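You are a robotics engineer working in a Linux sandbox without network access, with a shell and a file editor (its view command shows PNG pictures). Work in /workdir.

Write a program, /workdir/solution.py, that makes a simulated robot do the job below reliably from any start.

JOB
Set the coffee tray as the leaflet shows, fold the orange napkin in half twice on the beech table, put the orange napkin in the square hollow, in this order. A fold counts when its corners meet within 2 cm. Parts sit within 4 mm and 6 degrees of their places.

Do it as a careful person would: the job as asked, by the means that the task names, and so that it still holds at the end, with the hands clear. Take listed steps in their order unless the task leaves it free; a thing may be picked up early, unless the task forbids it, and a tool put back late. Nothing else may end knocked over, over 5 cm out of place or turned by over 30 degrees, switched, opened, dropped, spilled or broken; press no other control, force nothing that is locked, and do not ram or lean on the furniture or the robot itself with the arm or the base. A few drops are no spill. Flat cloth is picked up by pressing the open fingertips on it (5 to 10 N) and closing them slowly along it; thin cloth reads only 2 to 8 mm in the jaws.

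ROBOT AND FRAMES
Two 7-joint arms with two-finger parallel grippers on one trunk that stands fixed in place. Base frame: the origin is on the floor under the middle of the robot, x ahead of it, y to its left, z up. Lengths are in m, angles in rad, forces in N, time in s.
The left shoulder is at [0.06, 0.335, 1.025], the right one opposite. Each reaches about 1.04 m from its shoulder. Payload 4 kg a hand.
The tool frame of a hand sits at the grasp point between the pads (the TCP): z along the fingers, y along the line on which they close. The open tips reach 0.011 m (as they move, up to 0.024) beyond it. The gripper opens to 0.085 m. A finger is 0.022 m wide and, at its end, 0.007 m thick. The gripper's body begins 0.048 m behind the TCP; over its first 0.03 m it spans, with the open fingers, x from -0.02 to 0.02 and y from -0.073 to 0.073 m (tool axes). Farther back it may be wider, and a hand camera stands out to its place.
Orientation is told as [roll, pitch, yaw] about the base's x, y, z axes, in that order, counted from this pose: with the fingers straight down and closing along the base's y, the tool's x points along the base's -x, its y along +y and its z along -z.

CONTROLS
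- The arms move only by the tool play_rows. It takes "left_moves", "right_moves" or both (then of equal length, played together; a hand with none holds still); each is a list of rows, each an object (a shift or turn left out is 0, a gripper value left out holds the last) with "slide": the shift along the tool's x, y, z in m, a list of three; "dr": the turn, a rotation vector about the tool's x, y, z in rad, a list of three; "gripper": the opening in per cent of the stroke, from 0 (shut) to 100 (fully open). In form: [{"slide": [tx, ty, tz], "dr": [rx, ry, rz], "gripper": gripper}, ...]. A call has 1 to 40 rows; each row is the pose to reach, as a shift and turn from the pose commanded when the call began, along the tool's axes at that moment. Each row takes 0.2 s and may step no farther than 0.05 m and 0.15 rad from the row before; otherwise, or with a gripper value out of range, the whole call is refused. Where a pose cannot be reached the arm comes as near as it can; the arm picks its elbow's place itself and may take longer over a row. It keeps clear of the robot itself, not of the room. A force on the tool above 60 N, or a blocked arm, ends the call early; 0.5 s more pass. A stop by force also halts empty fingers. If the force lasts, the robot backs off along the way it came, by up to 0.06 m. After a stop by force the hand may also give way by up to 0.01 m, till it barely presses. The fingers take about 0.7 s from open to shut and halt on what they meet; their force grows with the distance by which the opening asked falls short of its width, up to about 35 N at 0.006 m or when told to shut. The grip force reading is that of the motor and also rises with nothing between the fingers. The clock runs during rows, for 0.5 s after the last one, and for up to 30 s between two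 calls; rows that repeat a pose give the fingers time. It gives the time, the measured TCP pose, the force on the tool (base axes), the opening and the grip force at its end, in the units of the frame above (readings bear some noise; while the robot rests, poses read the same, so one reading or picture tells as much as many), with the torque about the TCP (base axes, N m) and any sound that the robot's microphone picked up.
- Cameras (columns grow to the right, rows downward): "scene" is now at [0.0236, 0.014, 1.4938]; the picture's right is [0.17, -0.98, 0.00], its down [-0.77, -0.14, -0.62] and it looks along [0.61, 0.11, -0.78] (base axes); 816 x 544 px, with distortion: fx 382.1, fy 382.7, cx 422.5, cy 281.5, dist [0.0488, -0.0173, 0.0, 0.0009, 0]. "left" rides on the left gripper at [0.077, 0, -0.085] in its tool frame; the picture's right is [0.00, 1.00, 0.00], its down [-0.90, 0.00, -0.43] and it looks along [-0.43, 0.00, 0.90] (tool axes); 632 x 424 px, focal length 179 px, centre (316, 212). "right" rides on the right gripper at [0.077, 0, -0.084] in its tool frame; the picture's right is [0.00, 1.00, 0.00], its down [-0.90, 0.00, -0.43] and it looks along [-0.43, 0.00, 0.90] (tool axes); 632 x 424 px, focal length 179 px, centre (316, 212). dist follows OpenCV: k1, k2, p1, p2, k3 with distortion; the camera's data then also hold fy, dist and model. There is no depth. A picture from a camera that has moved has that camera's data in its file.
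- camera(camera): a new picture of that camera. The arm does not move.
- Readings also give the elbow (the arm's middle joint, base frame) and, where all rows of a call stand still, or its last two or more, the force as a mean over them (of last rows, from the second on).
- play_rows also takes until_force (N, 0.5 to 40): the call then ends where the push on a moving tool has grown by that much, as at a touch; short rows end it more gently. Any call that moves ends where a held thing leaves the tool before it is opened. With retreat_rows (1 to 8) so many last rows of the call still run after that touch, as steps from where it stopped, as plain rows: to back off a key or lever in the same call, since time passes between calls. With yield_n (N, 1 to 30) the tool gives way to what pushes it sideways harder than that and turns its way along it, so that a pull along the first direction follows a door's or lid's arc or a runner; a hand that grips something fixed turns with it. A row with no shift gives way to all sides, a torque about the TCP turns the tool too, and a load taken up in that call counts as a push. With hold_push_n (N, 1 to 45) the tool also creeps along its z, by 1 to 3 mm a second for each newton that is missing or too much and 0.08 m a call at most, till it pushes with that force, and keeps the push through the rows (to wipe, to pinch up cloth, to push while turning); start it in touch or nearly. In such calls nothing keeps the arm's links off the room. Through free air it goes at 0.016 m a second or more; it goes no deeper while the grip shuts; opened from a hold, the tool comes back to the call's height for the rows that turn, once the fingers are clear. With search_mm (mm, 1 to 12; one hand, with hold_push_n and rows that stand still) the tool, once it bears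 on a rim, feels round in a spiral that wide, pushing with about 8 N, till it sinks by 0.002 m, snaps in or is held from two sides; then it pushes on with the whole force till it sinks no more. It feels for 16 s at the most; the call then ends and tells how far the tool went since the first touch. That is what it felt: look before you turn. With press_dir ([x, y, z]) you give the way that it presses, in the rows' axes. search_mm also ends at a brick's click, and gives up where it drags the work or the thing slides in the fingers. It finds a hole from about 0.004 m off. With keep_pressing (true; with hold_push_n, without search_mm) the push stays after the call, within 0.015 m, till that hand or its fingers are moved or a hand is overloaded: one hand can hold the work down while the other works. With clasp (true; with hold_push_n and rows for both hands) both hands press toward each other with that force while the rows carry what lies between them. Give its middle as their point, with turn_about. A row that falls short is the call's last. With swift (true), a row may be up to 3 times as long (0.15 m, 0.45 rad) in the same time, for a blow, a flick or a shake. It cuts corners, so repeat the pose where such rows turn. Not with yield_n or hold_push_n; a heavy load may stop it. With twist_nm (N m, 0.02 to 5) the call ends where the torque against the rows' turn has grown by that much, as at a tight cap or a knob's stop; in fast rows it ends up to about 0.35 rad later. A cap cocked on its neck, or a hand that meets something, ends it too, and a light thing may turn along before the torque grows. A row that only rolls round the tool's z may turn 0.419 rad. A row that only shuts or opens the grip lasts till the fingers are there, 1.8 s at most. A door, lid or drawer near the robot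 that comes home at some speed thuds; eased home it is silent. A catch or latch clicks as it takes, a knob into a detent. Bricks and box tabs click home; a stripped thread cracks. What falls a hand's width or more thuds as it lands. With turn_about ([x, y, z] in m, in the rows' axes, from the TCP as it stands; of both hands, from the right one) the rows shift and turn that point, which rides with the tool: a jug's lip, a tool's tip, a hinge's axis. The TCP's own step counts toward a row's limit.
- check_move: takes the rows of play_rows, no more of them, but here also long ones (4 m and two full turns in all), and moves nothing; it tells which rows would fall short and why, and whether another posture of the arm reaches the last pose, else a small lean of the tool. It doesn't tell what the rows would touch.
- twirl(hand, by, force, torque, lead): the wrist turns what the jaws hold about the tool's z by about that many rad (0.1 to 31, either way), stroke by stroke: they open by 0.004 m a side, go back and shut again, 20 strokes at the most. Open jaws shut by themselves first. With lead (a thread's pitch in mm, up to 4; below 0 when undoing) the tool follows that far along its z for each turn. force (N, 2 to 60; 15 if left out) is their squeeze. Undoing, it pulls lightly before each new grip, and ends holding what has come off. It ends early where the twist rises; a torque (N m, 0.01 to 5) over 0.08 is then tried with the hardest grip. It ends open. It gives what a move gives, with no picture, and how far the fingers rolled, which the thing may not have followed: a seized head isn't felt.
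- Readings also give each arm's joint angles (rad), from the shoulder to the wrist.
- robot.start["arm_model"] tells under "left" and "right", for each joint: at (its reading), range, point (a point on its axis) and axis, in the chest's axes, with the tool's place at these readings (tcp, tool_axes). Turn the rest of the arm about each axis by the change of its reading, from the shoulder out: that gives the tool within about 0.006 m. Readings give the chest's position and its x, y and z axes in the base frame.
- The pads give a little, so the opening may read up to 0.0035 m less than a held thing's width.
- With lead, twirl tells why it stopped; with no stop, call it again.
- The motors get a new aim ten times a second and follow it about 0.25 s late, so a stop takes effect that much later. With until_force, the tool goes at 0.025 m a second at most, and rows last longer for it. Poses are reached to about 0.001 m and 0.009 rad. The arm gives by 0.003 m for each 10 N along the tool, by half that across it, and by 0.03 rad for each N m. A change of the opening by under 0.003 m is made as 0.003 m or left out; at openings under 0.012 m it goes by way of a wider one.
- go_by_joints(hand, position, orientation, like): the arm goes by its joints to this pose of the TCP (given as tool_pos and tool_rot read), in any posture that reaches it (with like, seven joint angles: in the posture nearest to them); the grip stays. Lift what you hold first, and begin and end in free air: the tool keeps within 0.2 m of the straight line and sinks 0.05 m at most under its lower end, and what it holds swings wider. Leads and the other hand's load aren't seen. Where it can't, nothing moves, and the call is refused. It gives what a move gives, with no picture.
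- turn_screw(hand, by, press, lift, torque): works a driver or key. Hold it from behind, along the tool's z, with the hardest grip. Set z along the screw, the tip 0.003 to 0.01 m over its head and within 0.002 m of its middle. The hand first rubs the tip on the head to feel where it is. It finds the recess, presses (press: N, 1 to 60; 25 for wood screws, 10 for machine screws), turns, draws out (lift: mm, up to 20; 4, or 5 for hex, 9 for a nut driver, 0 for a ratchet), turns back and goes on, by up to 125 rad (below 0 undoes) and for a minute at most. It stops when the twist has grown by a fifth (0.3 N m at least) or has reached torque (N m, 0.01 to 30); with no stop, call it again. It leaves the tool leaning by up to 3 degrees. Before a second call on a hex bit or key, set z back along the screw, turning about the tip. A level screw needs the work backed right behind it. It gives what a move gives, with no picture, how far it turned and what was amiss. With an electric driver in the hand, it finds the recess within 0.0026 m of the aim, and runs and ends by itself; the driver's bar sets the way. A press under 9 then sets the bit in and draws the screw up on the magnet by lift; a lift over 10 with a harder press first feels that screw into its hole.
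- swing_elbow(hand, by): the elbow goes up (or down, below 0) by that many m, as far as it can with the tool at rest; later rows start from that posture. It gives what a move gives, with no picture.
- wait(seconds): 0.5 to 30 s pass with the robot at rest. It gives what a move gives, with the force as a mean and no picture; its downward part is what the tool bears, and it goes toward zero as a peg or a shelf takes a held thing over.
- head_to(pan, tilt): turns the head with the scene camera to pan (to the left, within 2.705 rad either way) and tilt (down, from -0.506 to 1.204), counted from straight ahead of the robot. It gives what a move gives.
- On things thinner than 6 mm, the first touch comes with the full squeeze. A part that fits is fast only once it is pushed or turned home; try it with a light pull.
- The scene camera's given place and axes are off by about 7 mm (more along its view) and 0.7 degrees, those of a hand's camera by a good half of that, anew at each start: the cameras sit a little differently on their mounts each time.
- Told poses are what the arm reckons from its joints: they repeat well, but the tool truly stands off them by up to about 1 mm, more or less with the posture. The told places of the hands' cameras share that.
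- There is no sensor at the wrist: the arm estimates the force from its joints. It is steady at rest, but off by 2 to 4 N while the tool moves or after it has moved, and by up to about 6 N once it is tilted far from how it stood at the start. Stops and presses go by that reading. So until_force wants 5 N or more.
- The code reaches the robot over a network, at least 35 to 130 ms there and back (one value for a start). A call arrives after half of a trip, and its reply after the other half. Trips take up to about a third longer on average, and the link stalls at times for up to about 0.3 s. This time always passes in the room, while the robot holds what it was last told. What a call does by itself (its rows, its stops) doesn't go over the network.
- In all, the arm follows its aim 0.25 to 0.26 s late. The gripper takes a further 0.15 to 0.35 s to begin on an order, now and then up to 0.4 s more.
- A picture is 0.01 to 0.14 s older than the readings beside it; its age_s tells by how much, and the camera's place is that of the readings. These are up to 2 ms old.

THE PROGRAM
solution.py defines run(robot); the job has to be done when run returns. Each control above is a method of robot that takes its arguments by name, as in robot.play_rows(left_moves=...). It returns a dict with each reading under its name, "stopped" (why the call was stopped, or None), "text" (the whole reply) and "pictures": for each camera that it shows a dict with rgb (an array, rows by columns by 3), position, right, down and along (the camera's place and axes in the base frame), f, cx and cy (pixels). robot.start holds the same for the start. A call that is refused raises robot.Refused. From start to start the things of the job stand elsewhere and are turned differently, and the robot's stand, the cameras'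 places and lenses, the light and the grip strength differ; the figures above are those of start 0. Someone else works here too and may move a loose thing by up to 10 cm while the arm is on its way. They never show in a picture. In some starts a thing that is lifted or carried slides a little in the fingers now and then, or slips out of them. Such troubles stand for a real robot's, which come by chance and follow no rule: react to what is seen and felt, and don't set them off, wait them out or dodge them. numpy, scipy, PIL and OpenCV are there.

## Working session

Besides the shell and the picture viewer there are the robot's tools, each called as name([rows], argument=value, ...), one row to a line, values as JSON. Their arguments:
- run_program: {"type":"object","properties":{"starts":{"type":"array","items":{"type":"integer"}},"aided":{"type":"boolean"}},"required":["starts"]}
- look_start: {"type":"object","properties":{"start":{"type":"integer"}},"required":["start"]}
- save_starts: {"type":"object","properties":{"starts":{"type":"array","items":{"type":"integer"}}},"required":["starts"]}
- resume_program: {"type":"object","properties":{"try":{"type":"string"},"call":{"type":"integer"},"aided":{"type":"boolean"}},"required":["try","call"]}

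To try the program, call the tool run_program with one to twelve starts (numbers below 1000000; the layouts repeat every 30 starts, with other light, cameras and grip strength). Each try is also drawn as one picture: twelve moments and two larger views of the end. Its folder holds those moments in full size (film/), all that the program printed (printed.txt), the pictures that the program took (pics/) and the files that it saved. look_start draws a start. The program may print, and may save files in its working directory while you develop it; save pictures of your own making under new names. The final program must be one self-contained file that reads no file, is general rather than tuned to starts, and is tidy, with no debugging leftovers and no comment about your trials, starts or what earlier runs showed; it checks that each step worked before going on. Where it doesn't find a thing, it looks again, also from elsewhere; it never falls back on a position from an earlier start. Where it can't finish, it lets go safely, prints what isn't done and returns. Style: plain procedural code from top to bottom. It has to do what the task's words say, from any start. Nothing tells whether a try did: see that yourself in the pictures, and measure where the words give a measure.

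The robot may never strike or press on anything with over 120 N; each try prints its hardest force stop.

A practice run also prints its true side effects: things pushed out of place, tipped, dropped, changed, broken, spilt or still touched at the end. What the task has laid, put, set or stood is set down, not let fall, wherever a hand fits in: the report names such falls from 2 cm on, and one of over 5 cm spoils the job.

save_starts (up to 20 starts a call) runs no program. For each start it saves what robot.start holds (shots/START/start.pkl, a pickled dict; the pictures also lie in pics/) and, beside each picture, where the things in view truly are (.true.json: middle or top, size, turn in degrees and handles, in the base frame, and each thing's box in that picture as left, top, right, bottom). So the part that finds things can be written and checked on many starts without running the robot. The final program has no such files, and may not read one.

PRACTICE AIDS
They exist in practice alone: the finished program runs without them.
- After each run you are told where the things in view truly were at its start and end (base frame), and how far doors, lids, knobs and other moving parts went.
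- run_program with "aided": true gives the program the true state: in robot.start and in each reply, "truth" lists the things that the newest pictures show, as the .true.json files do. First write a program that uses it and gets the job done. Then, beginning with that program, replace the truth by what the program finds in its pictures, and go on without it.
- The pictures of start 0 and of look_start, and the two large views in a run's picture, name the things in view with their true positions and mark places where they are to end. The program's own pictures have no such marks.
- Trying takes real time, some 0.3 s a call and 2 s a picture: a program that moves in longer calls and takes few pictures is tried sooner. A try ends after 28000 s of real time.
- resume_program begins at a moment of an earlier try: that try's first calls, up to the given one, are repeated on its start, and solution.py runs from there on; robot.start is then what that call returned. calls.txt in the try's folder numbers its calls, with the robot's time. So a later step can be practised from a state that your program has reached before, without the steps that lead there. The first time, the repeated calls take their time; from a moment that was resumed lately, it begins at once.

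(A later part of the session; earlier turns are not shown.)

```bash
cd /workdir && ls -la . src tmp | head -120 && wc -l src/*.py && cat mk.sh
```

```text
.:
total 120
drwxr-xr-x   8 agent agent  4096 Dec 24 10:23 .
drwxr-xr-x  22 root  root   4096 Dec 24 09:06 ..
-rwxr-xr-x   1 agent agent   327 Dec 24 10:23 mk.sh
drwxr-xr-x   2 agent agent  4096 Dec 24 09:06 pics
drwxr-xr-x 114 agent agent  4096 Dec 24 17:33 runs
drwxr-xr-x  32 agent agent  4096 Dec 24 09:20 shots
-rw-r--r--   1 agent agent 83802 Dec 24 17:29 solution.py
drwxr-xr-x   2 agent agent  4096 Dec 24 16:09 src
drwxr-xr-x   3 agent agent  4096 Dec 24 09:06 start0
drwxr-xr-x   4 agent agent  4096 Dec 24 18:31 tmp

src:
total 148
drwxr-xr-x 2 agent agent  4096 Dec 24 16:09 .
drwxr-xr-x 8 agent agent  4096 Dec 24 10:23 ..
-rw-r--r-- 1 agent agent 17547 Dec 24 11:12 a_core.py
-rw-r--r-- 1 agent agent 17234 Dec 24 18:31 b_things.py
-rw-r--r-- 1 agent agent 21377 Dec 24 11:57 c_parts.py
-rw-r--r-- 1 agent agent 18736 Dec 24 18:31 d_napkin.py
-rw-r--r-- 1 agent agent   278 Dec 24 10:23 w_run.py
-rw-r--r-- 1 agent agent   814 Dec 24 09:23 x1.py
-rw-r--r-- 1 agent agent  1397 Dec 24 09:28 x2.py
-rw-r--r-- 1 agent agent  2402 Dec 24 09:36 x3.py
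-rw-r--r-- 1 agent agent  2116 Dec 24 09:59 x4.py
-rw-r--r-- 1 agent agent  2003 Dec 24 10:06 x5.py
-rw-r--r-- 1 agent agent  3147 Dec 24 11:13 x6.py
-rw-r--r-- 1 agent agent  2615 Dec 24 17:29 x7.py
-rw-r--r-- 1 agent agent  1534 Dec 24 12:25 x8.py
-rw-r--r-- 1 agent agent  1419 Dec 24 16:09 x9.py
-rw-r--r-- 1 agent agent  6451 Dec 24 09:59 x_lib.py
-rw-r--r-- 1 agent agent  6105 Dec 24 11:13 z_dev.py

tmp:
total 8756
drwxr-xr-x 4 agent agent    4096 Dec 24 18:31 .
drwxr-xr-x 8 agent agent    4096 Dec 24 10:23 ..
-rw-r--r-- 1 agent agent  696850 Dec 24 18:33 a.jpg
-rw-r--r-- 1 agent agent 1749472 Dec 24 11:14 a.png
-rw-r--r-- 1 agent agent  316972 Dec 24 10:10 b.jpg
-rw-r--r-- 1 agent agent  137626 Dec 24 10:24 b.png
-rw-r--r-- 1 agent agent  271723 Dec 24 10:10 c.jpg
-rw-r--r-- 1 agent agent    2282 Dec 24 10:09 cal.py
-rw-r--r-- 1 agent agent    1542 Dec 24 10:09 cal2.py
-rw-r--r-- 1 agent agent    1276 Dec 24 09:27 col.py
-rw-r--r-- 1 agent agent   12884 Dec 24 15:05 d_016.py
-rw-r--r-- 1 agent agent   15645 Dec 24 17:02 d_017.py
-rw-r--r-- 1 agent agent   17610 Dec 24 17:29 d_024.py
-rw-r--r-- 1 agent agent    2995 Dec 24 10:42 dev.py
-rw-r--r-- 1 agent agent    1639 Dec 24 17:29 fake.py
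-rw-r--r-- 1 agent agent     836 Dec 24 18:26 fo.py
-rw-r--r-- 1 agent agent     770 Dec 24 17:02 joblib.py
-rw-r--r-- 1 agent agent     491 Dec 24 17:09 jobs.out
-rw-r--r-- 1 agent agent       0 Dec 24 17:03 jobs.txt
-rw-r--r-- 1 agent agent     397 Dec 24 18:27 jt.py
-rw-r--r-- 1 agent agent     164 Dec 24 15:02 lg.sh
-rw-r--r-- 1 agent agent     685 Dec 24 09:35 mm.py
-rw-r--r-- 1 agent agent     516 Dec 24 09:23 mont.py
-rw-r--r-- 1 agent agent     567 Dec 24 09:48 mz.py
-rw-r--r-- 1 agent agent    5317 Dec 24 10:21 o.txt
-rw-r--r-- 1 agent agent 2508835 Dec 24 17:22 outl_017.pkl
-rw-r--r-- 1 agent agent     622 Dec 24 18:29 ov.py
-rw-r--r-- 1 agent agent    1774 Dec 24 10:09 prof.py
-rw-r--r-- 1 agent agent     440 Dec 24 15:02 raw.py
-rw-r--r-- 1 agent agent     219 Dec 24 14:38 res.sh
-rw-r--r-- 1 agent agent     435 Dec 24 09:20 sheet.py
-rw-r--r-- 1 agent agent  769642 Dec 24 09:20 sheet0.jpg
-rw-r--r-- 1 agent agent  780723 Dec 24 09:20 sheet1.jpg
-rw-r--r-- 1 agent agent  797990 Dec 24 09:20 sheet2.jpg
-rw-r--r-- 1 agent agent  285660 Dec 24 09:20 sheet3.jpg
drwxr-xr-x 2 agent agent    4096 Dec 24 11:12 src_011
drwxr-xr-x 2 agent agent    4096 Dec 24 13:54 src_015
-rw-r--r-- 1 agent agent     861 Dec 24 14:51 steps.py
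-rw-r--r-- 1 agent agent    1946 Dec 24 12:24 strip.py
-rw-r--r-- 1 agent agent     536 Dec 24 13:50 strip2.py
-rw-r--r-- 1 agent agent     911 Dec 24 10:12 t1.py
-rw-r--r-- 1 agent agent    1817 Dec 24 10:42 t10.py
-rw-r--r-- 1 agent agent     782 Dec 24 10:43 t11.py
-rw-r--r-- 1 agent agent     811 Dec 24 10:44 t12.py
-rw-r--r-- 1 agent agent     859 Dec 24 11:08 t13.py
-rw-r--r-- 1 agent agent    1514 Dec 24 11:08 t14.py
-rw-r--r-- 1 agent agent     302 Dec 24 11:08 t15.py
-rw-r--r-- 1 agent agent    2226 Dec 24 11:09 t16.py
-rw-r--r-- 1 agent agent    2532 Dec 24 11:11 t17.py
-rw-r--r-- 1 agent agent    1067 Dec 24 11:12 t18.py
-rw-r--r-- 1 agent agent     977 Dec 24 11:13 t19.py
-rw-r--r-- 1 agent agent    1144 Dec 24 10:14 t2.py
-rw-r--r-- 1 agent agent     615 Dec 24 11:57 t20.py
-rw-r--r-- 1 agent agent     790 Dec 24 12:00 t21.py
-rw-r--r-- 1 agent agent     672 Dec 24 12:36 t22.py
-rw-r--r-- 1 agent agent     713 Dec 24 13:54 t23.py
-rw-r--r-- 1 agent agent    1317 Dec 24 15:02 t24.py
-rw-r--r-- 1 agent agent     578 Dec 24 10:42 t3.py
-rw-r--r-- 1 agent agent    1020 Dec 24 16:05 t30.py
-rw-r--r-- 1 agent agent     830 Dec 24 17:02 t31.py
-rw-r--r-- 1 agent agent     623 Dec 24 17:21 t32.py
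-rw-r--r-- 1 agent agent     529 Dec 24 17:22 t33.py
-rw-r--r-- 1 agent agent     471 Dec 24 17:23 t34.py
-rw-r--r-- 1 agent agent     389 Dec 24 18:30 t35.py
-rw-r--r-- 1 agent agent    1020 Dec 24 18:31 t36.py
-rw-r--r-- 1 agent agent    2568 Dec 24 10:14 t4.py
-rw-r--r-- 1 agent agent     399 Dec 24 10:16 t5.py
-rw-r--r-- 1 agent agent    2527 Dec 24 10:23 t6.py
-rw-r--r-- 1 agent agent    1656 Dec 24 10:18 t7.py
-rw-r--r-- 1 agent agent     550 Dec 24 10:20 t8.py
-rw-r--r-- 1 agent agent     721 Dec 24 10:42 t9.py
-rw-r--r-- 1 agent agent  327057 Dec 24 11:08 tints.pkl
-rw-r--r-- 1 agent agent     607 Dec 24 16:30 tips.py
-rw-r--r-- 1 agent agent     870 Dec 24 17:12 top.py
-rw-r--r-- 1 agent agent     493 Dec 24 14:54 zoom.py
   382 src/a_core.py
   333 src/b_things.py
   441 src/c_parts.py
   384 src/d_napkin.py
    10 src/w_run.py
    17 src/x1.py
    26 src/x2.py
    38 src/x3.py
    33 src/x4.py
    26 src/x5.py
    55 src/x6.py
    46 src/x7.py
    30 src/x8.py
    22 src/x9.py
   116 src/x_lib.py
    69 src/z_dev.py
  2028 total
#!/bin/bash
# mk.sh [extra files]: practice build;  mk.sh final: the plain program
cd /workdir
if [ "$1" = final ]; then cat src/[a-w]_*.py | grep -v 'world\["score"\]' > solution.py; else cat src/[a-w]_*.py "$@" src/z_dev.py > solution.py; fi
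python3 -c "import ast;ast.parse(open('solution.py').read())" && wc -l solution.py
```

```bash
cd /workdir && cat src/a_core.py
```

```text
"""Set the coffee tray, fold the napkin in half twice and put it in the square hollow.

Once the table is found, all places are given in its frame: x runs from its front
edge to the back, y to the left and z up from its top.
"""
import itertools

import cv2
import numpy as np
from scipy.ndimage import map_coordinates, maximum_filter
from scipy.optimize import least_squares
from scipy.spatial import cKDTree
from scipy.spatial.transform import Rotation

HANDS = ("left", "right")
OTHER = {"left": "right", "right": "left"}
SIDE = {"left": 1.0, "right": -1.0}
UP = np.array([0.0, 0.0, 1.0])
STROKE = 0.085
WRIST_TO_TCP = 0.3095
WRIST_REACH = 0.72
CAMERA_IN_TOOL = np.array([0.077, 0.0, -0.085])

# What is known in this run: the robot, its last readings, the frame, the cameras' mounts, the things.
world = {}


# ---------------------------------------------------------------- geometry

def unit(vector):
    return vector / np.maximum(np.linalg.norm(vector, axis=-1, keepdims=True), 1e-9)


def turn(vector):
    return Rotation.from_rotvec(vector).as_matrix()


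def wrap(angle):
    return (angle + np.pi) % (2 * np.pi) - np.pi


def direction(angle):
    return np.array([np.cos(angle), np.sin(angle), 0.0])


def at_height(point, z):
    return np.array([point[0], point[1], z])


def grid(*ranges):
    return np.stack(np.meshgrid(*ranges, indexing="ij"), -1)


def tool_axes(heading, tilt, lean=None):
    """Tool axes with the camera toward heading and the fingers tilted toward lean (or heading)."""
    lean = heading if lean is None else lean
    return turn(tilt * direction(lean - np.pi / 2)) @ turn(heading * UP) @ np.diag([1.0, -1.0, -1.0])


def tip_length(opening):
    """How far the fingertips reach beyond the TCP; they swing forward as they close."""
    return 0.0243 - 0.057 + np.sqrt(0.057 ** 2 - (opening / 2 - 0.006) ** 2)


def gripper_boxes(opening):
    """The gripper as boxes (low corner, high corner) in the tool frame."""
    half, tip = opening / 2, tip_length(opening)
    boxes = [((-0.011, half, tip - 0.009), (0.011, half + 0.0075, tip)),
             ((-0.011, half, tip - 0.038), (0.011, half + 0.012, tip - 0.009)),
             ((-0.016, half, tip - 0.055), (0.016, half + 0.031, tip - 0.038))]
    for a, b in ((0.0, 0.33), (0.33, 0.67), (0.67, 1.0)):
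        inner = min(half + (0.008 - half) * t for t in (a, b))
        outer = max(half + 0.033 + (0.036 - half) * t for t in (a, b))
        boxes.append(((-0.02, inner, tip - 0.055 - 0.04 * b), (0.02, outer, tip - 0.055 - 0.04 * a)))
    boxes += [((low[0], -high[1], low[2]), (high[0], -low[1], high[2])) for low, high in boxes]
    boxes += [((-0.015, -0.025, -0.095), (0.015, 0.025, -0.046)),
              ((-0.02, -0.07, -0.098), (0.02, 0.07, -0.07)),
              ((-0.04, -0.04, -0.26), (0.04, 0.04, -0.093)),
              ((-0.057, -0.019, -0.12), (-0.03, 0.019, -0.077)),
              ((0.06, -0.018, -0.12), (0.101, 0.018, -0.079)),
              ((0.03, -0.048, -0.165), (0.085, 0.048, -0.133))]
    return np.array(boxes)


# ---------------------------------------------------------------- moving

def to_frame(point):
    return world["axes"].T @ (np.asarray(point, float) - world["origin"])


def shoulder(hand):
    return to_frame([0.06, 0.335 * SIDE[hand], 1.025])


def bearing(hand, point):
    offset = point - shoulder(hand)
    return np.arctan2(offset[1], offset[0])


def pose(hand):
    now = world["now"]
    axes = Rotation.from_euler("xyz", now[hand + "_tool_rot"]).as_matrix() @ np.diag([-1.0, 1.0, -1.0])
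    return to_frame(now[hand + "_tool_pos"]), world["axes"].T @ axes


def width(hand):
    return world["now"][hand + "_width"]


def reaches(hand, position, axes):
    return 0.29 < np.linalg.norm(position - WRIST_TO_TCP * axes[:, 2] - shoulder(hand)) < WRIST_REACH


def within_reach(hand, position, axes):
    """The axes, leaned away from the shoulder or toward it by as little as brings the position in reach."""
    hinge = direction(bearing(hand, position) - np.pi / 2)
    leaned = (turn(angle * hinge) @ axes for angle in sorted(np.arange(-30, 31) * 0.03, key=abs))
    return next((choice for choice in leaned if reaches(hand, position, choice)), axes)


def winding(hand):
    """About how far the wrist has turned the camera to the left from the far side of the hand."""
    return -SIDE[hand] * world["now"][hand + "_joint angles"][6]


def pose_numbers(hand, position, axes, wound=0.0):
    """A pose as position, lean and spin; the spin is counted the way that the wrist can turn."""
    side = np.cross(-UP, axes[:, 2])
    lean = unit(side) * np.arctan2(np.linalg.norm(side), -axes[2, 2])
    level = turn(-lean) @ axes[:, 0]
    middle = bearing(hand, position) + wound
    return np.r_[position, lean, middle + wrap(np.arctan2(level[1], level[0]) - middle)]


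def numbers_pose(numbers):
    return numbers[:3], turn(numbers[3:6]) @ tool_axes(numbers[6], 0.0)


def play(rows, **options):
    moves = {hand + "_moves": rows[hand] for hand in rows}
    world["now"] = world["robot"].play_rows(**moves, **options)
    return world["now"]["stopped"]


def move(paths, speed=0.22, opening=None, **options):
    """Lead hands together through their lists of (position, axes). Tells why it stopped, if it did."""
    poses = {hand: [pose(hand)] for hand in paths}
    last = {hand: pose_numbers(hand, *pose(hand), winding(hand)) for hand in paths}
    for goals in zip(*paths.values()):
        ends = {hand: pose_numbers(hand, *goal) for hand, goal in zip(paths, goals)}
        legs = [ends[hand] - last[hand] for hand in paths]
        count = max(max(np.linalg.norm(leg[:3]) / (0.2 * speed), (np.linalg.norm(leg[3:6]) + abs(leg[6])) / 0.14)
                    for leg in legs)
        for hand in paths:
            poses[hand] += [numbers_pose(step) for step in np.linspace(last[hand], ends[hand], int(count) + 2)[1:]]
        last = ends
    jaws = {} if opening is None else {"gripper": min(100.0, 100 * opening / STROKE)}
    for first in range(0, len(poses[hand]) - 1, 40):
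        rows = {}
        for hand in paths:
            start, frame = poses[hand][first]
            rows[hand] = [{"slide": (frame.T @ (p - start)).tolist(),
                           "dr": Rotation.from_matrix(frame.T @ axes).as_rotvec().tolist(), **jaws}
                          for p, axes in poses[hand][first + 1:first + 41]]
        if play(rows, **options):
            break
    return world["now"]["stopped"]


def shift(hands, offset, **options):
    return move({hand: [(pose(hand)[0] + offset, pose(hand)[1])] for hand in hands}, **options)


def grip(hands, openings, **options):
    rows = [{"gripper": float(np.clip(100 * opening / STROKE, 0, 100))} for opening in openings]
    return play({hand: rows for hand in hands}, **options)


def view_pose(hand, target, distance, heading=None, tilt=0.1):
    """A pose in reach from which the hand's camera sees the target clear of the fingers."""
    lean = bearing(hand, target)
    for change in sorted(np.arange(-12, 24) * 0.05, key=abs):
        axes = tool_axes(lean if heading is None else heading, tilt + change, lean)
        position = target - axes @ (CAMERA_IN_TOOL + distance * np.array([-0.15, 0.0, 0.99]))
        if reaches(hand, position, axes):
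            break
    return position, axes


# ---------------------------------------------------------------- pictures

def make_view(camera, picture):
    """A picture with its camera's data as told, in the present frame."""
    u, _, vt = np.linalg.svd(np.column_stack([picture[key] for key in ("right", "down", "along")]))
    view = {"camera": camera, "rgb": picture["rgb"],
            "position": to_frame(picture["position"]), "axes": world["axes"].T @ u @ vt,
            "focal": np.array([picture["f"], picture.get("fy", picture["f"])]),
            "centre": np.array([picture["cx"], picture["cy"]]) - 0.5, "dist": picture.get("dist")}
    if camera in HANDS:
        view["tool"], view["opening"] = pose(camera), width(camera)
    return view


def remounted(view, mount):
    return {**view, "position": view["position"] + view["axes"] @ mount[:3], "axes": view["axes"] @ turn(mount[3:])}


def project(view, points):
    local = (points - view["position"]) @ view["axes"]
    flat = local[..., :2] / np.maximum(local[..., 2:], 0.004)
    if view["dist"] is not None:
        k1, k2, p1, p2, k3 = view["dist"]
        x, y = flat[..., 0], flat[..., 1]
        r2 = np.minimum(x * x + y * y, 2.5)
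        radial = 1 + r2 * (k1 + r2 * (k2 + r2 * k3))
        flat = np.stack([x * radial + 2 * p1 * x * y + p2 * (r2 + 2 * x * x),
                         y * radial + 2 * p2 * x * y + p1 * (r2 + 2 * y * y)], -1)
    return flat * view["focal"] + view["centre"]


def sample(image, pixels):
    """Values of an image at (column, row) places; zero outside it."""
    if image.ndim == 3:
        return np.stack([sample(image[..., i], pixels) for i in range(image.shape[2])], -1)
    return map_coordinates(image, [pixels[..., 1], pixels[..., 0]], np.float32, order=1)


def prepared(view):
    """Add the tints, the colour gradients and the mask of what the hand itself doesn't hide."""
    free = np.ones(view["rgb"].shape[:2], np.uint8)
    if "tool" in view:
        position, axes = view["tool"]
        for box in gripper_boxes(view["opening"])[:-4]:
            pixels = project(view, position + grid(*box.T).reshape(-1, 3) @ axes.T)
            cv2.fillConvexPoly(free, cv2.convexHull(pixels.round().astype(np.int32)), 0)
    smooth = cv2.GaussianBlur(view["rgb"].astype(np.float32), (0, 0), 0.8).transpose(2, 0, 1)
    red, green, blue = np.log(smooth + 8)
    tint = np.dstack([red - green, green - blue, np.maximum(np.maximum(red, green), blue)])
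    red, green, blue = smooth
    colour = np.dstack([(red + green + blue) / 3, 2 * (red - green), 1.5 * (green - blue)])
    level = cv2.GaussianBlur(colour[..., 0], (0, 0), 8)[..., None] + 40
    dx, dy = (cv2.Sobel(colour, -1, *order, scale=0.125) / level for order in ((1, 0), (0, 1)))
    return {**view, "tint": tint, "dx": dx, "dy": dy, "free": cv2.erode(free, np.ones((3, 3), np.uint8))}


def snapshot(camera):
    world["now"] = world["robot"].wait(seconds=0.5)
    return make_view(camera, world["robot"].camera(camera=camera)["pictures"][camera])


def look(camera):
    return prepared(remounted(snapshot(camera), world["mount"][camera]))


def image_normals(view, points, tangents):
    pixels = project(view, points)
    along = unit(project(view, points + 0.0005 * tangents) - pixels)
    return pixels, along[..., ::-1] * [1, -1]


def edge_strength(view, pixels, normals):
    """How much more the colour changes across than along the outline at these places."""
    dx, dy = sample(view["dx"], pixels), sample(view["dy"], pixels)
    across = np.linalg.norm(dx * normals[..., :1] + dy * normals[..., 1:], axis=-1)
    along = np.linalg.norm(dy * normals[..., :1] - dx * normals[..., 1:], axis=-1)
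    return np.maximum(across - 1.5 * along, 0) * (sample(view["free"], pixels) > 0.99)


def outline_score(view, points, tangents):
    """From 0 to 1: how well outlines (the last axis but one runs along each) lie on edges."""
    pixels, normals = image_normals(view, points, tangents)
    strength = edge_strength(view, pixels, normals)
    seen = np.maximum(sample(view["free"], pixels).sum(-1), 0.4 * points.shape[-2])
    return (strength / (strength + 0.03)).sum(-1) / seen


def nearest_edges(view, points, tangents, span):
    """For each outline point: the nearby edge's pixel, its normal, and whether there is one."""
    pixels, normals = image_normals(view, points, tangents)
    steps = np.arange(-span, span + 0.1, 0.25)
    strength = edge_strength(view, pixels[:, None] + steps[:, None] * normals[:, None], normals[:, None])
    strength = cv2.GaussianBlur(strength, (7, 1), 1.5, borderType=cv2.BORDER_REPLICATE)
    peaks = strength * (strength >= maximum_filter(strength, (1, 3)))
    peaks[:, [0, -1]] = 0
    best = (peaks / (peaks + 0.05) * np.exp(-0.5 * (steps / span) ** 2)).argmax(1)
    return pixels + steps[best, None] * normals, normals, peaks[np.arange(len(best)), best] > 0.012


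def fit_outline(views, outline, place, freedom, spans=(3, 2, 1.5)):
    """Settle a body's outline on the edges of the views.

    outline(eye) gives points and tangents in the body's frame, place is (position, axes), and each
    row of freedom is a way (shift, turn) in which it may move, as large as is to be expected.
    Returns the place and the share of the visible outline that lies on edges.
    """
    def moved(amounts):
        step = amounts @ freedom
        return place[0] + step[:3], turn(step[3:]) @ place[1]

    def misses(amounts):
        position, axes = moved(amounts)
        gaps = [((project(view, position + points @ axes.T) - edges) * normals).sum(1)
                for view, points, edges, normals in matches]
        return np.concatenate(gaps + [0.5 * amounts])

    amounts = np.zeros(len(freedom))
    for span in spans:
        position, axes = moved(amounts)
        matches, seen = [], 0
        for view in views:
            points, tangents = outline(axes.T @ (view["position"] - position))
            edges, normals, found = nearest_edges(view, position + points @ axes.T, tangents @ axes.T, span)
            matches.append((view, points[found], edges[found], normals[found]))
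            seen += max(sample(view["free"], project(view, position + points @ axes.T)).sum(), 0.3 * len(points))
        amounts = least_squares(misses, amounts, loss="cauchy", f_scale=span / 3).x
    return moved(amounts), (np.abs(misses(amounts)[:-len(amounts)]) < 1.0).sum() / seen


# ---------------------------------------------------------------- the hand cameras' mounts

def matched_rays(views):
    """Features seen in two of the views: the views' numbers and both rays in camera axes."""
    sift = cv2.SIFT_create(2500, contrastThreshold=0.015, enable_precise_upscale=True)
    features = []
    for view in views:
        keys, marks = sift.detectAndCompute(cv2.cvtColor(view["rgb"], cv2.COLOR_RGB2GRAY), prepared(view)["free"])
        flat = (np.array([key.pt for key in keys]) - view["centre"]) / view["focal"]
        features.append((np.c_[flat, np.ones(len(flat))], np.sqrt(marks / marks.sum(1, keepdims=True))))
    pairs = []
    for i, j in itertools.combinations(range(len(views)), 2):
        for best, second in cv2.BFMatcher().knnMatch(features[i][1], features[j][1], k=2):
            if best.distance < 0.8 * second.distance:
                pairs.append((i, j, features[i][0][best.queryIdx], features[j][0][best.trainIdx]))
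    return [np.array(column) for column in zip(*pairs)]


def pad_edges(view):
    """The two edges of each open pad that stand out against the room, with the way off the pad."""
    position, axes = view["tool"]
    tip, edges = tip_length(view["opening"]), []
    for y in np.array([-1, 1]) * (view["opening"] / 2 + 0.0003):
        edges += [((x, y, tip), (1, 0, 0), (0, 0, 1)) for x in np.linspace(-0.008, 0.009, 14)]
        edges += [((-0.011, y, tip - z), (0, 0, 1), (-1, 0, 0)) for z in np.linspace(0.004, 0.032, 14)]
    points, tangents, outward = np.array(edges, float).transpose(1, 0, 2) @ axes.T
    return position + points, tangents, outward


def find_mount(views):
    """How a camera truly sits on its hand, from features of the room and from its own fingers."""
    first, second, rays_a, rays_b = matched_rays(views)
    places, frames = (np.array([view[key] for view in views]) for key in ("position", "axes"))
    blend = {**views[-1], "rgb": np.mean([view["rgb"] for view in views], 0)}
    points, tangents, outward = pad_edges(blend)

    def ray_gaps(mount):
        axes, eyes = frames @ turn(mount[3:]), places + frames @ mount[:3]
        a, b = np.einsum("nij,nj->ni", axes[first], rays_a), np.einsum("nij,nj->ni", axes[second], rays_b)
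        plane_a, plane_b = np.cross(eyes[second] - eyes[first], a), np.cross(eyes[second] - eyes[first], b)
        slopes = np.c_[np.einsum("nji,nj->ni", axes[second], plane_a)[:, :2],
                       np.einsum("nji,nj->ni", axes[first], plane_b)[:, :2]]
        return blend["focal"][0] * (plane_a * b).sum(1) / np.maximum(np.linalg.norm(slopes, axis=1), 1e-9)

    def all_gaps(mount):
        pads = ((project(remounted(blend, mount), points) - edges) * normals).sum(1)[found]
        return np.r_[ray_gaps(mount)[good], np.tile(pads, 4)]

    mount = np.zeros(6)
    for limit in (10, 3):
        good = np.abs(ray_gaps(mount)) < limit
        mount = least_squares(lambda m: np.r_[ray_gaps(m)[good], m / 0.01], mount,
                              loss="cauchy", f_scale=limit / 3, x_scale=0.01).x
    near, far = np.arange(-0.003, 0.0031, 0.0005), np.arange(-0.012, 0.0121, 0.0005)
    offsets = grid(near, near, far).reshape(-1, 1, 3) @ blend["tool"][1].T
    grey, view = np.log(blend["rgb"].mean(2) + 20), remounted(blend, mount)
    outside, inside = (sample(grey, project(view, points + offsets + step * outward)) for step in (0.0015, -0.0015))
    mount[:3] -= blend["axes"].T @ offsets[np.minimum(outside - inside, 0.6).sum(1).argmax(), 0]
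    blend = {**prepared(blend), "free": np.ones(grey.shape)}
    for limit in (3, 1.5):
        good = np.abs(ray_gaps(mount)) < limit
        edges, normals, found = nearest_edges(remounted(blend, mount), points, tangents, limit)
        mount = least_squares(all_gaps, mount, loss="cauchy", f_scale=limit / 3, x_scale=0.01).x
    return mount, good.sum() > 80 and found.mean() > 0.7
```

```bash
cd /workdir && sed -n 1,330p src/d_napkin.py
```

```text
# ---------------------------------------------------------------- handling cloth

NAPKIN_SIDE = 0.29
PINCH_OPENING = 0.04
OVERHANG = 0.023
AHEAD, LEFTWARD = LEVEL[:2]
INWARD = {"left": -np.pi / 2, "right": np.pi / 2}


def heading_of(vector):
    return np.arctan2(vector[1], vector[0])


def lane_sides():
    """The y of the left and the right side of the free lane between the trays."""
    return (placed(world["blue tray"], rectangle(BLUE_TRAY_SIZE)[0])[:, 1].min(),
            placed(world["tray"], rectangle(TRAY_SIZE)[0])[:, 1].max())


def in_lane(x, y, z):
    """A point with its y counted from the middle of the lane."""
    return np.array([x, y + np.mean(lane_sides()) + 0.01, z])


def fingertips(hand):
    position, axes = pose(hand)
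    return position + tip_length(0.0) * axes[:, 2]


def holding():
    return [hand for hand in HANDS if 0.001 < width(hand) < 0.015]


def tip_pose(hand, tip, axes):
    """The pose that has the shut fingertips at this point, leaning as much more as the reach needs."""
    hinge = direction(bearing(hand, tip) - np.pi / 2)
    for angle in sorted(np.arange(-20, 45) * 0.03, key=abs):
        leaned = turn(angle * hinge) @ axes
        position = tip - tip_length(0.0) * leaned[:, 2] + 0.011 * abs(leaned[2, 0]) * UP
        if reaches(hand, position, leaned):
            break
    cloud = around(position, obstacles())
    while clearance(position, leaned, PINCH_OPENING, cloud[cloud[:, 2] > 0.02], 0.02) < 0.015:
        position = position + 0.005 * UP
    return position, leaned


def lead(ways, axes, speed):
    """Lead the fingertips through their lists of points. Tells whether they all still hold cloth."""
    move({hand: [tip_pose(hand, tip, axes[hand]) for tip in ways[hand]] for hand in ways}, speed)
    return all(hand in holding() for hand in ways)


def tilt_for(span):
    """How far the hands lean apart so that their cameras have room when their tips are this far apart."""
    return np.interp(span, [0.08, 0.22], [0.7, 0.3])


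def pinch_pose(hand, spot, heading, tilt, others):
    """A pose with both fingertips level on the spot, as near to this heading and tilt as reach and room allow."""
    cloud, choices = around(spot, obstacles()), []
    cloud = cloud[cloud[:, 2] > spot[2] + 0.001]
    body = np.vstack([grid(*np.linspace(*box, 4).T).reshape(-1, 3) for box in gripper_boxes(PINCH_OPENING)])
    bodies = np.vstack([np.zeros((0, 3))] + [placed(other, body) for other in others])
    for twist, lean in itertools.product(np.arange(-1.8, 1.9, 0.1), np.arange(0.0, 0.75, 0.1)):
        axes = tool_axes(heading + twist, lean)
        position = spot - tip_length(0.0) * axes[:, 2] + (0.003 + 0.011 * abs(axes[2, 0])) * UP
        if (reaches(hand, position, axes) and reaches(hand, position + 0.07 * UP, axes)
                and clearance(position, axes, PINCH_OPENING, bodies, 0.03) > 0.025):
            room = clearance(position, axes, PINCH_OPENING, cloud, 0.008)
            if room > 0.002:
                choices.append(((position, axes), 300 * room - abs(twist) - 8 * (lean - tilt) ** 2))
    return best_of(choices)[0]


def plan_pinch(spots, headings, tilt=0.3):
    """Poses for pinching at these spots at once, or None."""
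    poses = {}
    for hand in sorted(spots, key=lambda hand: -np.linalg.norm(spots[hand] - shoulder(hand))):
        spot = at_height(spots[hand], ground_height(spots[hand]))
        poses[hand] = pinch_pose(hand, spot, headings[hand], tilt, list(poses.values()))
        if poses[hand] is None:
            return None
    return poses


def pinch(poses, opening=PINCH_OPENING, creep=0.0):
    """Press the open fingertips on the cloth, shut them slowly and lift a little. Tells whether all hold cloth."""
    if not poses:
        return False
    hands = list(poses)
    if len(hands) == 1:
        make_room(hands[0], in_lane(0.2, -0.1 * SIDE[hands[0]], 0.0))
    move({hand: [(pose(hand)[0], axes), (position + 0.07 * UP, axes)] for hand, (position, axes) in poses.items()},
         opening=opening)
    for wider in (0.0, 0.004, 0.008):
        move({hand: [poses[hand]] for hand in hands}, 0.12)
        play({hand: [{"gripper": 100 * share * (opening + wider) / STROKE, "slide": [0, creep * (1 - share) * opening / 2, 0]}
                     for share in ((1, 1, 1, 0.8, 0.6, 0.4, 0.2, 0) if not creep else (1, 1, *np.linspace(1, 0, 13)))] for hand in hands}, hold_push_n=7)
        move({hand: [(pose(hand)[0] + z * UP, pose(hand)[1]) for z in (0.002, 0.003, 0.003, 0.004, 0.018)]
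              for hand in hands}, 0.05, opening=0.0)
        hands = [hand for hand in hands if not 0.001 < width(hand) < 0.007]
        if not hands:
            return True
        grip(hands, [opening + wider + 0.004])
    release(poses)
    return False


def release(hands, sweep=np.zeros(3)):
    """Let go, brush the pinched ridge over if asked to, and rise."""
    grip(hands, [PINCH_OPENING / 2, PINCH_OPENING])
    move({hand: [(pose(hand)[0] + sweep + z * UP, pose(hand)[1]) for z in (0.0, 0.06)] for hand in hands},
         0.1, opening=PINCH_OPENING)


def stance():
    """For the hands that hold cloth: their axes when they stand side by side, and how far apart they are."""
    hands = holding()
    if len(hands) < 2:
        return {hand: tool_axes(0.7 * INWARD[hand], 0.3) for hand in hands}, 0.06
    across = fingertips("left") - fingertips("right")
    span, axes = np.linalg.norm(across), {}
    for hand in hands:
        skew = wrap(heading_of(pose(hand)[1][:, 0]) + np.pi / 2 - heading_of(across) - INWARD[hand])
        axes[hand] = tool_axes(INWARD[hand] + np.clip(skew, -1.0, 1.0), tilt_for(span), INWARD[hand])
    return axes, span


def abreast(axes, span, *stations):
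    """Lead the hands side by side through these places (x, z) of the lane."""
    return lead({hand: [in_lane(x, span / 2 * SIDE[hand], z) for x, z in stations] for hand in axes}, axes, 0.17)


def stretch(span):
    """Move the hands apart till the cloth between them is taut. Gives the span at which it is just slack."""
    more = max(0.275 - span, 0.002) / 2
    move({hand: [(pose(hand)[0] + more * SIDE[hand] * LEFTWARD, pose(hand)[1])] for hand in HANDS},
         0.02, until_force=6)
    grip(HANDS, [0.0])
    return max(span, np.linalg.norm(fingertips("left") - fingertips("right")) - 0.012)


def draw_out(taut=False):
    """Let the napkin hang from the hands, draw it over the table's edge till it all lies on top, and lay it down."""
    axes, span = stance()
    if len(axes) == 1:
        free = OTHER[holding()[0]]
        move({free: route(free, *rest_pose(free))}, opening=PINCH_OPENING)
    if not axes:
        return release(HANDS)
    shift(axes, 0.08 * UP)
    held = abreast(axes, span, (0.1, 0.2), (0.05, 0.32))
    if held and len(axes) == 2 and not taut:
        span = stretch(span)
        axes = {hand: turn((tilt_for(span) - np.arccos(-axes[hand][2, 2])) * -SIDE[hand] * AHEAD) @ axes[hand] for hand in HANDS}
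    top, x = np.hypot(NAPKIN_SIDE, NAPKIN_SIDE - span) + 0.02, 0.2
    held = len(holding()) == len(axes) and abreast(axes, span, (0.04, top), (-0.07, top), (-0.07, 0.12))
    while held and x < 0.45:
        held = abreast(axes, span, (min(x, 0.31), 0.12 + max(x - 0.31, 0.0)))
        front = napkin_outline([look(holding()[0])])[:, 0].min() if held else 0.0
        if front > 0.025:
            break
        x += 0.06 if front < 0.005 else 0.04 - front
    if not held:
        return draw_out()
    abreast(axes, span, (min(x + 0.06, 0.33), 0.012))
    release(axes)


# ---------------------------------------------------------------- seeing cloth

def napkin_outline(views, z=0.003):
    """The outline of the largest orange patch, as it would lie at this height."""
    points = table_grid(0.0015, z)
    mask = (np.maximum(*(tint_map(views, name, points) for name in ("napkin", "sheen"))) > 0.5).astype(np.uint8)
    mask = cv2.morphologyEx(mask, cv2.MORPH_OPEN, np.ones((3, 3)))
    mask = cv2.morphologyEx(mask, cv2.MORPH_CLOSE, cv2.getStructuringElement(cv2.MORPH_ELLIPSE, (11, 11)))
    contours = cv2.findContours(mask, cv2.RETR_EXTERNAL, cv2.CHAIN_APPROX_NONE)[0]
    columns, rows = max(contours, key=cv2.contourArea, default=np.zeros((1, 1, 2), int))[:, 0].T
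    return points[rows, columns] * [1, 1, 0]


def see_napkin(z=0.003):
    """Raise both hands to where their cameras see the whole lane, and give the napkin's outline."""
    poses = {hand: tip_pose(hand, in_lane(0.15, 0.19 * SIDE[hand], 0.19), tool_axes(INWARD[hand], 0.35))
             for hand in HANDS}
    for _ in range(3):
        if not move({hand: route(hand, *poses[hand]) for hand in HANDS}, opening=PINCH_OPENING):
            break
    return napkin_outline([look(hand) for hand in HANDS], z)


def area_share(outline):
    return cv2.contourArea(outline[:, :2].astype(np.float32)) / NAPKIN_SIDE ** 2


def just_inside(outline, point):
    """A spot on the cloth beside this point of its outline, clear of the table's edge."""
    contour = outline[:, :2].astype(np.float32)
    ways = [way for way in ring(36) if cv2.pointPolygonTest(contour, (point + 0.025 * way)[:2], False) > 0]
    return np.maximum(point + 0.024 * unit(sum(ways, np.zeros(3))), [0.04, -1.0, 0.0])


def corners_of(outline):
    """The corners of an oblong outline (near right, far right, far left, near left), and how blunt each is."""
    angle = np.radians((cv2.minAreaRect(outline[:, :2].astype(np.float32))[2] + 45) % 90 - 45)
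    corners = []
    for quarter in (-2, -1, 0, 1):
        sides = np.array([direction(angle + (quarter + step) * np.pi / 2) for step in (0, 1)])
        tip = outline[(outline @ sides.sum(0)).argmax()]
        corners.append((outline[np.linalg.norm(outline - tip, axis=1) < 0.03] @ sides.T).max(0) @ sides)
    return np.array(corners), cKDTree(outline).query(corners)[0]


def near_corners(outline):
    """The two corners toward the robot, if the napkin lies open with a whole edge between them."""
    (right, _, _, left), blunt = corners_of(outline)
    world["score"] = np.linalg.norm(left - right), blunt, area_share(outline)
    if abs(np.linalg.norm(left - right) - NAPKIN_SIDE) < 0.02 and blunt[[0, 3]].max() < 0.02 and area_share(outline) > 0.55:
        return {"left": left, "right": right}


def lies_open(outline):
    """Whether the napkin is spread with two sharp near corners, and with no more than a flap turned in at the back."""
    corners, blunt = corners_of(outline)
    near, right, far, left = np.linalg.norm(corners - np.roll(corners, 1, 0), axis=1)
    return abs(near - NAPKIN_SIDE) < 0.01 and far > 0.275 and min(left, right) > 0.22 and blunt[[0, 3]].max() < 0.0125


def likely_edges(outline):
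    """Pairs of points that may lie on one edge of the napkin, the likeliest first: tips with a straight run between."""
    points = outline[::4]
    arms = [unit(np.roll(points, step, 0) - points) for step in (-4, 4)]
    angle = np.arctan2(np.cross(*arms)[:, 2], (arms[0] * arms[1]).sum(1)) % (2 * np.pi)
    bunched = np.clip(points[:, 0] - points[:, 0].max() + 0.07, 0.0, None)
    worth = 0.1 * np.clip(np.pi - angle, -0.5, 1.5) - 0.5 * points[:, 0] - 1.5 * bunched
    choices = []
    for first, count in itertools.product(range(len(points)), range(12, len(points) // 2)):
        run = np.arange(first, first + count) % len(points)
        ends = points[run[[0, -1]]]
        chord = np.linalg.norm(ends[1] - ends[0])
        if 0.1 < chord < NAPKIN_SIDE + 0.02:
            bend = np.abs(np.cross(points[run] - ends[0], unit(ends[1] - ends[0]))).max()
            choices.append((ends, 0.6 * chord + worth[run[[0, -1]]].sum() - 2.5 * bend))
    edges = []
    while choices and len(edges) < 3:
        edges.append(best_of(choices)[0])
        choices = [choice for choice in choices if np.abs(choice[0] - edges[-1]).max() > 0.03]
    return edges


# ---------------------------------------------------------------- opening and folding the napkin

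def lift_by_tip(outline):
    """Hang the napkin from the tip that points at the robot, and lay it down again."""
    spot = just_inside(outline, outline[outline[:, 0].argmin()])
    hand = nearer_hand(spot)
    if pinch(plan_pinch({hand: spot}, {hand: 0.5 * INWARD[hand]})):
        draw_out()


def lift_by_edge(outline):
    """Hang the napkin from what looks like an edge, and lay it down more open than it was.

    An oblong that is too narrow has a strip turned in along a side; hung by a side, it lets that strip fall.
    """
    corners, edges = corners_of(outline)[0], likely_edges(outline)
    box = np.prod(cv2.minAreaRect(outline[:, :2].astype(np.float32))[1]) / NAPKIN_SIDE ** 2
    if area_share(outline) > max(0.84 * box, 0.38):
        edges = [corners[2:], corners[:2]] + edges
    for edge in edges:
        spots = sorted((just_inside(outline, end) for end in edge), key=lambda spot: -spot[1] - 0.2 * spot[0] * np.sign(edge[:, 1].mean()))
        across = spots[0] - spots[1]
        skew = np.clip(heading_of(across) - np.pi / 2, -0.6, 0.6)
        poses = plan_pinch(dict(zip(HANDS, spots)), {hand: INWARD[hand] + skew for hand in HANDS}, tilt_for(max(across[1], abs(across[0]) - 0.08)))
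        if poses:
            return pinch(poses) and draw_out()
    lift_by_tip(outline)


def pinch_sides(corners, depth, inset, toe=0.0, opening=PINCH_OPENING):
    """Pinch both sides of the open napkin so far from its near edge."""
    across = unit(corners["left"] - corners["right"])
    spots = {hand: corners[hand] + depth * np.cross(across, UP) - inset * SIDE[hand] * across for hand in HANDS}
    return pinch(plan_pinch(spots, {hand: heading_of(-SIDE[hand] * across) + toe * SIDE[hand] for hand in HANDS}), opening)


def turn_over(corners):
    if pinch_sides(corners, 0.02, 0.02, 0.8, 0.036):
        draw_out(taut=True)
        return True


def edge_axes(pitch, lean=0.0):
    """Tool axes that close across the table's edge; the fingers point ahead by pitch and to the left by lean."""
    return turn(-pitch * LEFTWARD) @ tool_axes(np.pi / 2, lean)


def scoop(places):
    """Grip all the layers that hang over the table's edge, with one finger from below; places holds y and axes."""
    def posed(hand, x, z, share=1.0):
        y, axes = places[hand]
        across, opening = axes[:, 1] * np.sign(axes[2, 1]), share * wide
        return [x - 0.011 * abs(axes[0, 0]), y, z] + opening / 2 * across - tip_length(opening) * axes[:, 2], axes

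    wide = max(0.05 / abs(axes[2, 1]) for _, axes in places.values())
    move({hand: [posed(hand, -0.03, 0.06), posed(hand, -0.04, -0.032)] for hand in places}, opening=wide)
    move({hand: [posed(hand, -0.004, z) for z in (-0.032, -0.032, 0.003)] for hand in places}, 0.07)
    play({hand: [{"slide": ((posed(hand, -0.003, 0.003, share)[0] - pose(hand)[0]) @ pose(hand)[1]).tolist(),
                  "gripper": 100 * share * wide / STROKE} for share in np.linspace(1, 0, 13)[1:]] for hand in places})
    return all(hand in holding() for hand in places)


def let_slide(*hands):
    """Open a little and draw the fingers back from under the edge that they held."""
    grip(hands, [0.01, 0.02])
    move({hand: [(pose(hand)[0] - 0.015 * AHEAD - length * pose(hand)[1][:, 2], pose(hand)[1]) for length in (0.02, 0.06)]
          for hand in hands}, 0.1, opening=0.02)


def fold_once(corners):
    """Lift the napkin by its middle line, so that its halves hang together, and lay them down; keep hold of it."""
    if not pinch_sides(corners, NAPKIN_SIDE / 2 - 0.001, 0.02):
        return False
    axes, span = stance()
    middle = lane_sides()[1] + NAPKIN_SIDE / 2 + 0.025
    way = [in_lane(0.17, 0.0, 0.18), (-0.06, middle, 0.18), (-0.06, middle, 0.05), (0.12, middle, 0.04), (0.16, middle, 0.008)]
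```

```bash
cd /workdir && sed -n 330,760p src/d_napkin.py
```

```text
    way = [in_lane(0.17, 0.0, 0.18), (-0.06, middle, 0.18), (-0.06, middle, 0.05), (0.12, middle, 0.04), (0.16, middle, 0.008)]
    return lead({hand: np.array(way) + span / 2 * SIDE[hand] * LEFTWARD for hand in HANDS}, axes, 0.17)


def fold_again(outline):
    """Lay the open edge out over the table's edge, take both left corners there, and carry that end to the right."""
    right, _, _, left = corners_of(outline)[0]
    axes, ways = stance()[0], {}
    for hand, corner in zip(HANDS, (left, right)):
        x, y, _ = fingertips(hand) - (corner[0] + OVERHANG) * AHEAD
        ways[hand] = np.array([(0.08, y, 0.15), (-0.05, y, 0.15), (-0.05, y, 0.05), (x - 0.04, y, 0.035), (x, y, 0.008)])
    if not lead(ways, axes, 0.17):
        return False
    release(["right"], 0.04 * AHEAD)
    move({"right": [(in_lane(-0.03, -0.06, 0.12), edge_axes(0.9))]})
    if not scoop({"right": (left[1] - 0.014, edge_axes(0.9))}):
        return False
    paths = {hand: [] for hand in HANDS}
    for share in np.linspace(0, 1, 9)[1:]:
        axes = {"left": tool_axes(np.pi * (share - 0.5), 0.3, -np.pi / 2 - 0.9 * share),
                "right": tool_axes(np.pi * (0.5 - share), np.interp(share, [0, 0.6, 1], [0.9, 0.7, 0.45]), 0.0)}
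        for hand in HANDS:
            tip = fingertips(hand)
            tip += [0.0, share * (left[1] + right[1] - 2 * tip[1] + V["short"]), np.interp(share, [0, 0.5, 1], [0, V["peak"], 0.005])]
            paths[hand].append(tip_pose(hand, tip, axes[hand]))
    move(paths, 0.15)
    held = len(holding()) == 2
    let_slide("right")
    release(["left"], 0.04 * AHEAD)
    return held


def see_folded():
    """The outline of the napkin that lies folded twice in the right half of the lane."""
    move({hand: [tip_pose(hand, in_lane(0.09, y, 0.18), tool_axes(np.pi / 2, tilt))]
          for hand, y, tilt in (("left", -0.11, 0.0), ("right", -0.27, 0.4))}, opening=PINCH_OPENING)
    return napkin_outline([look("left")], 0.005)


def put_napkin(outline):
    """Take all layers at both ends of the near edge, and lay the napkin in the square hollow from the back."""
    near = outline[np.abs(outline[:, 0] - 0.012) < 0.012, 1]
    lean = np.clip((near.mean() - (shoulder("left")[1] + shoulder("right")[1]) / 2) / WRIST_TO_TCP, 0.0, 0.25)
    leans = {hand: lean - 0.3 * SIDE[hand] for hand in HANDS}
    left = near.max() - 0.014 + 0.012 * leans["left"]
    right = min(near.min() + 0.017 + 0.012 * leans["right"], left - 0.106)
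    if not scoop({hand: (y, edge_axes(0.75, leans[hand])) for hand, y in zip(HANDS, (left, right))}):
        return False
    half = (fingertips("left")[1] - fingertips("right")[1]) / 2
    way = np.array([(0.0, 0.0, 0.165), (0.088, 0.0, 0.15), (0.088, 0.0, 0.135), (0.06, 0.0, 0.11), (-0.042, 0.0, 0.013)])
    ways = {hand: [fingertips(hand) + [0.07, 0.0, 0.1], fingertips(hand) + [0.11, 0.0, 0.17],
                   *placed(world["tray"], SQUARE_MIDDLE + way + (half * SIDE[hand] + 0.004) * LEFTWARD)] for hand in HANDS}
    held = lead(ways, {hand: world["tray"][1] @ edge_axes(0.55, leans[hand]) for hand in HANDS}, 0.12)
    let_slide(*HANDS)
    return held
```

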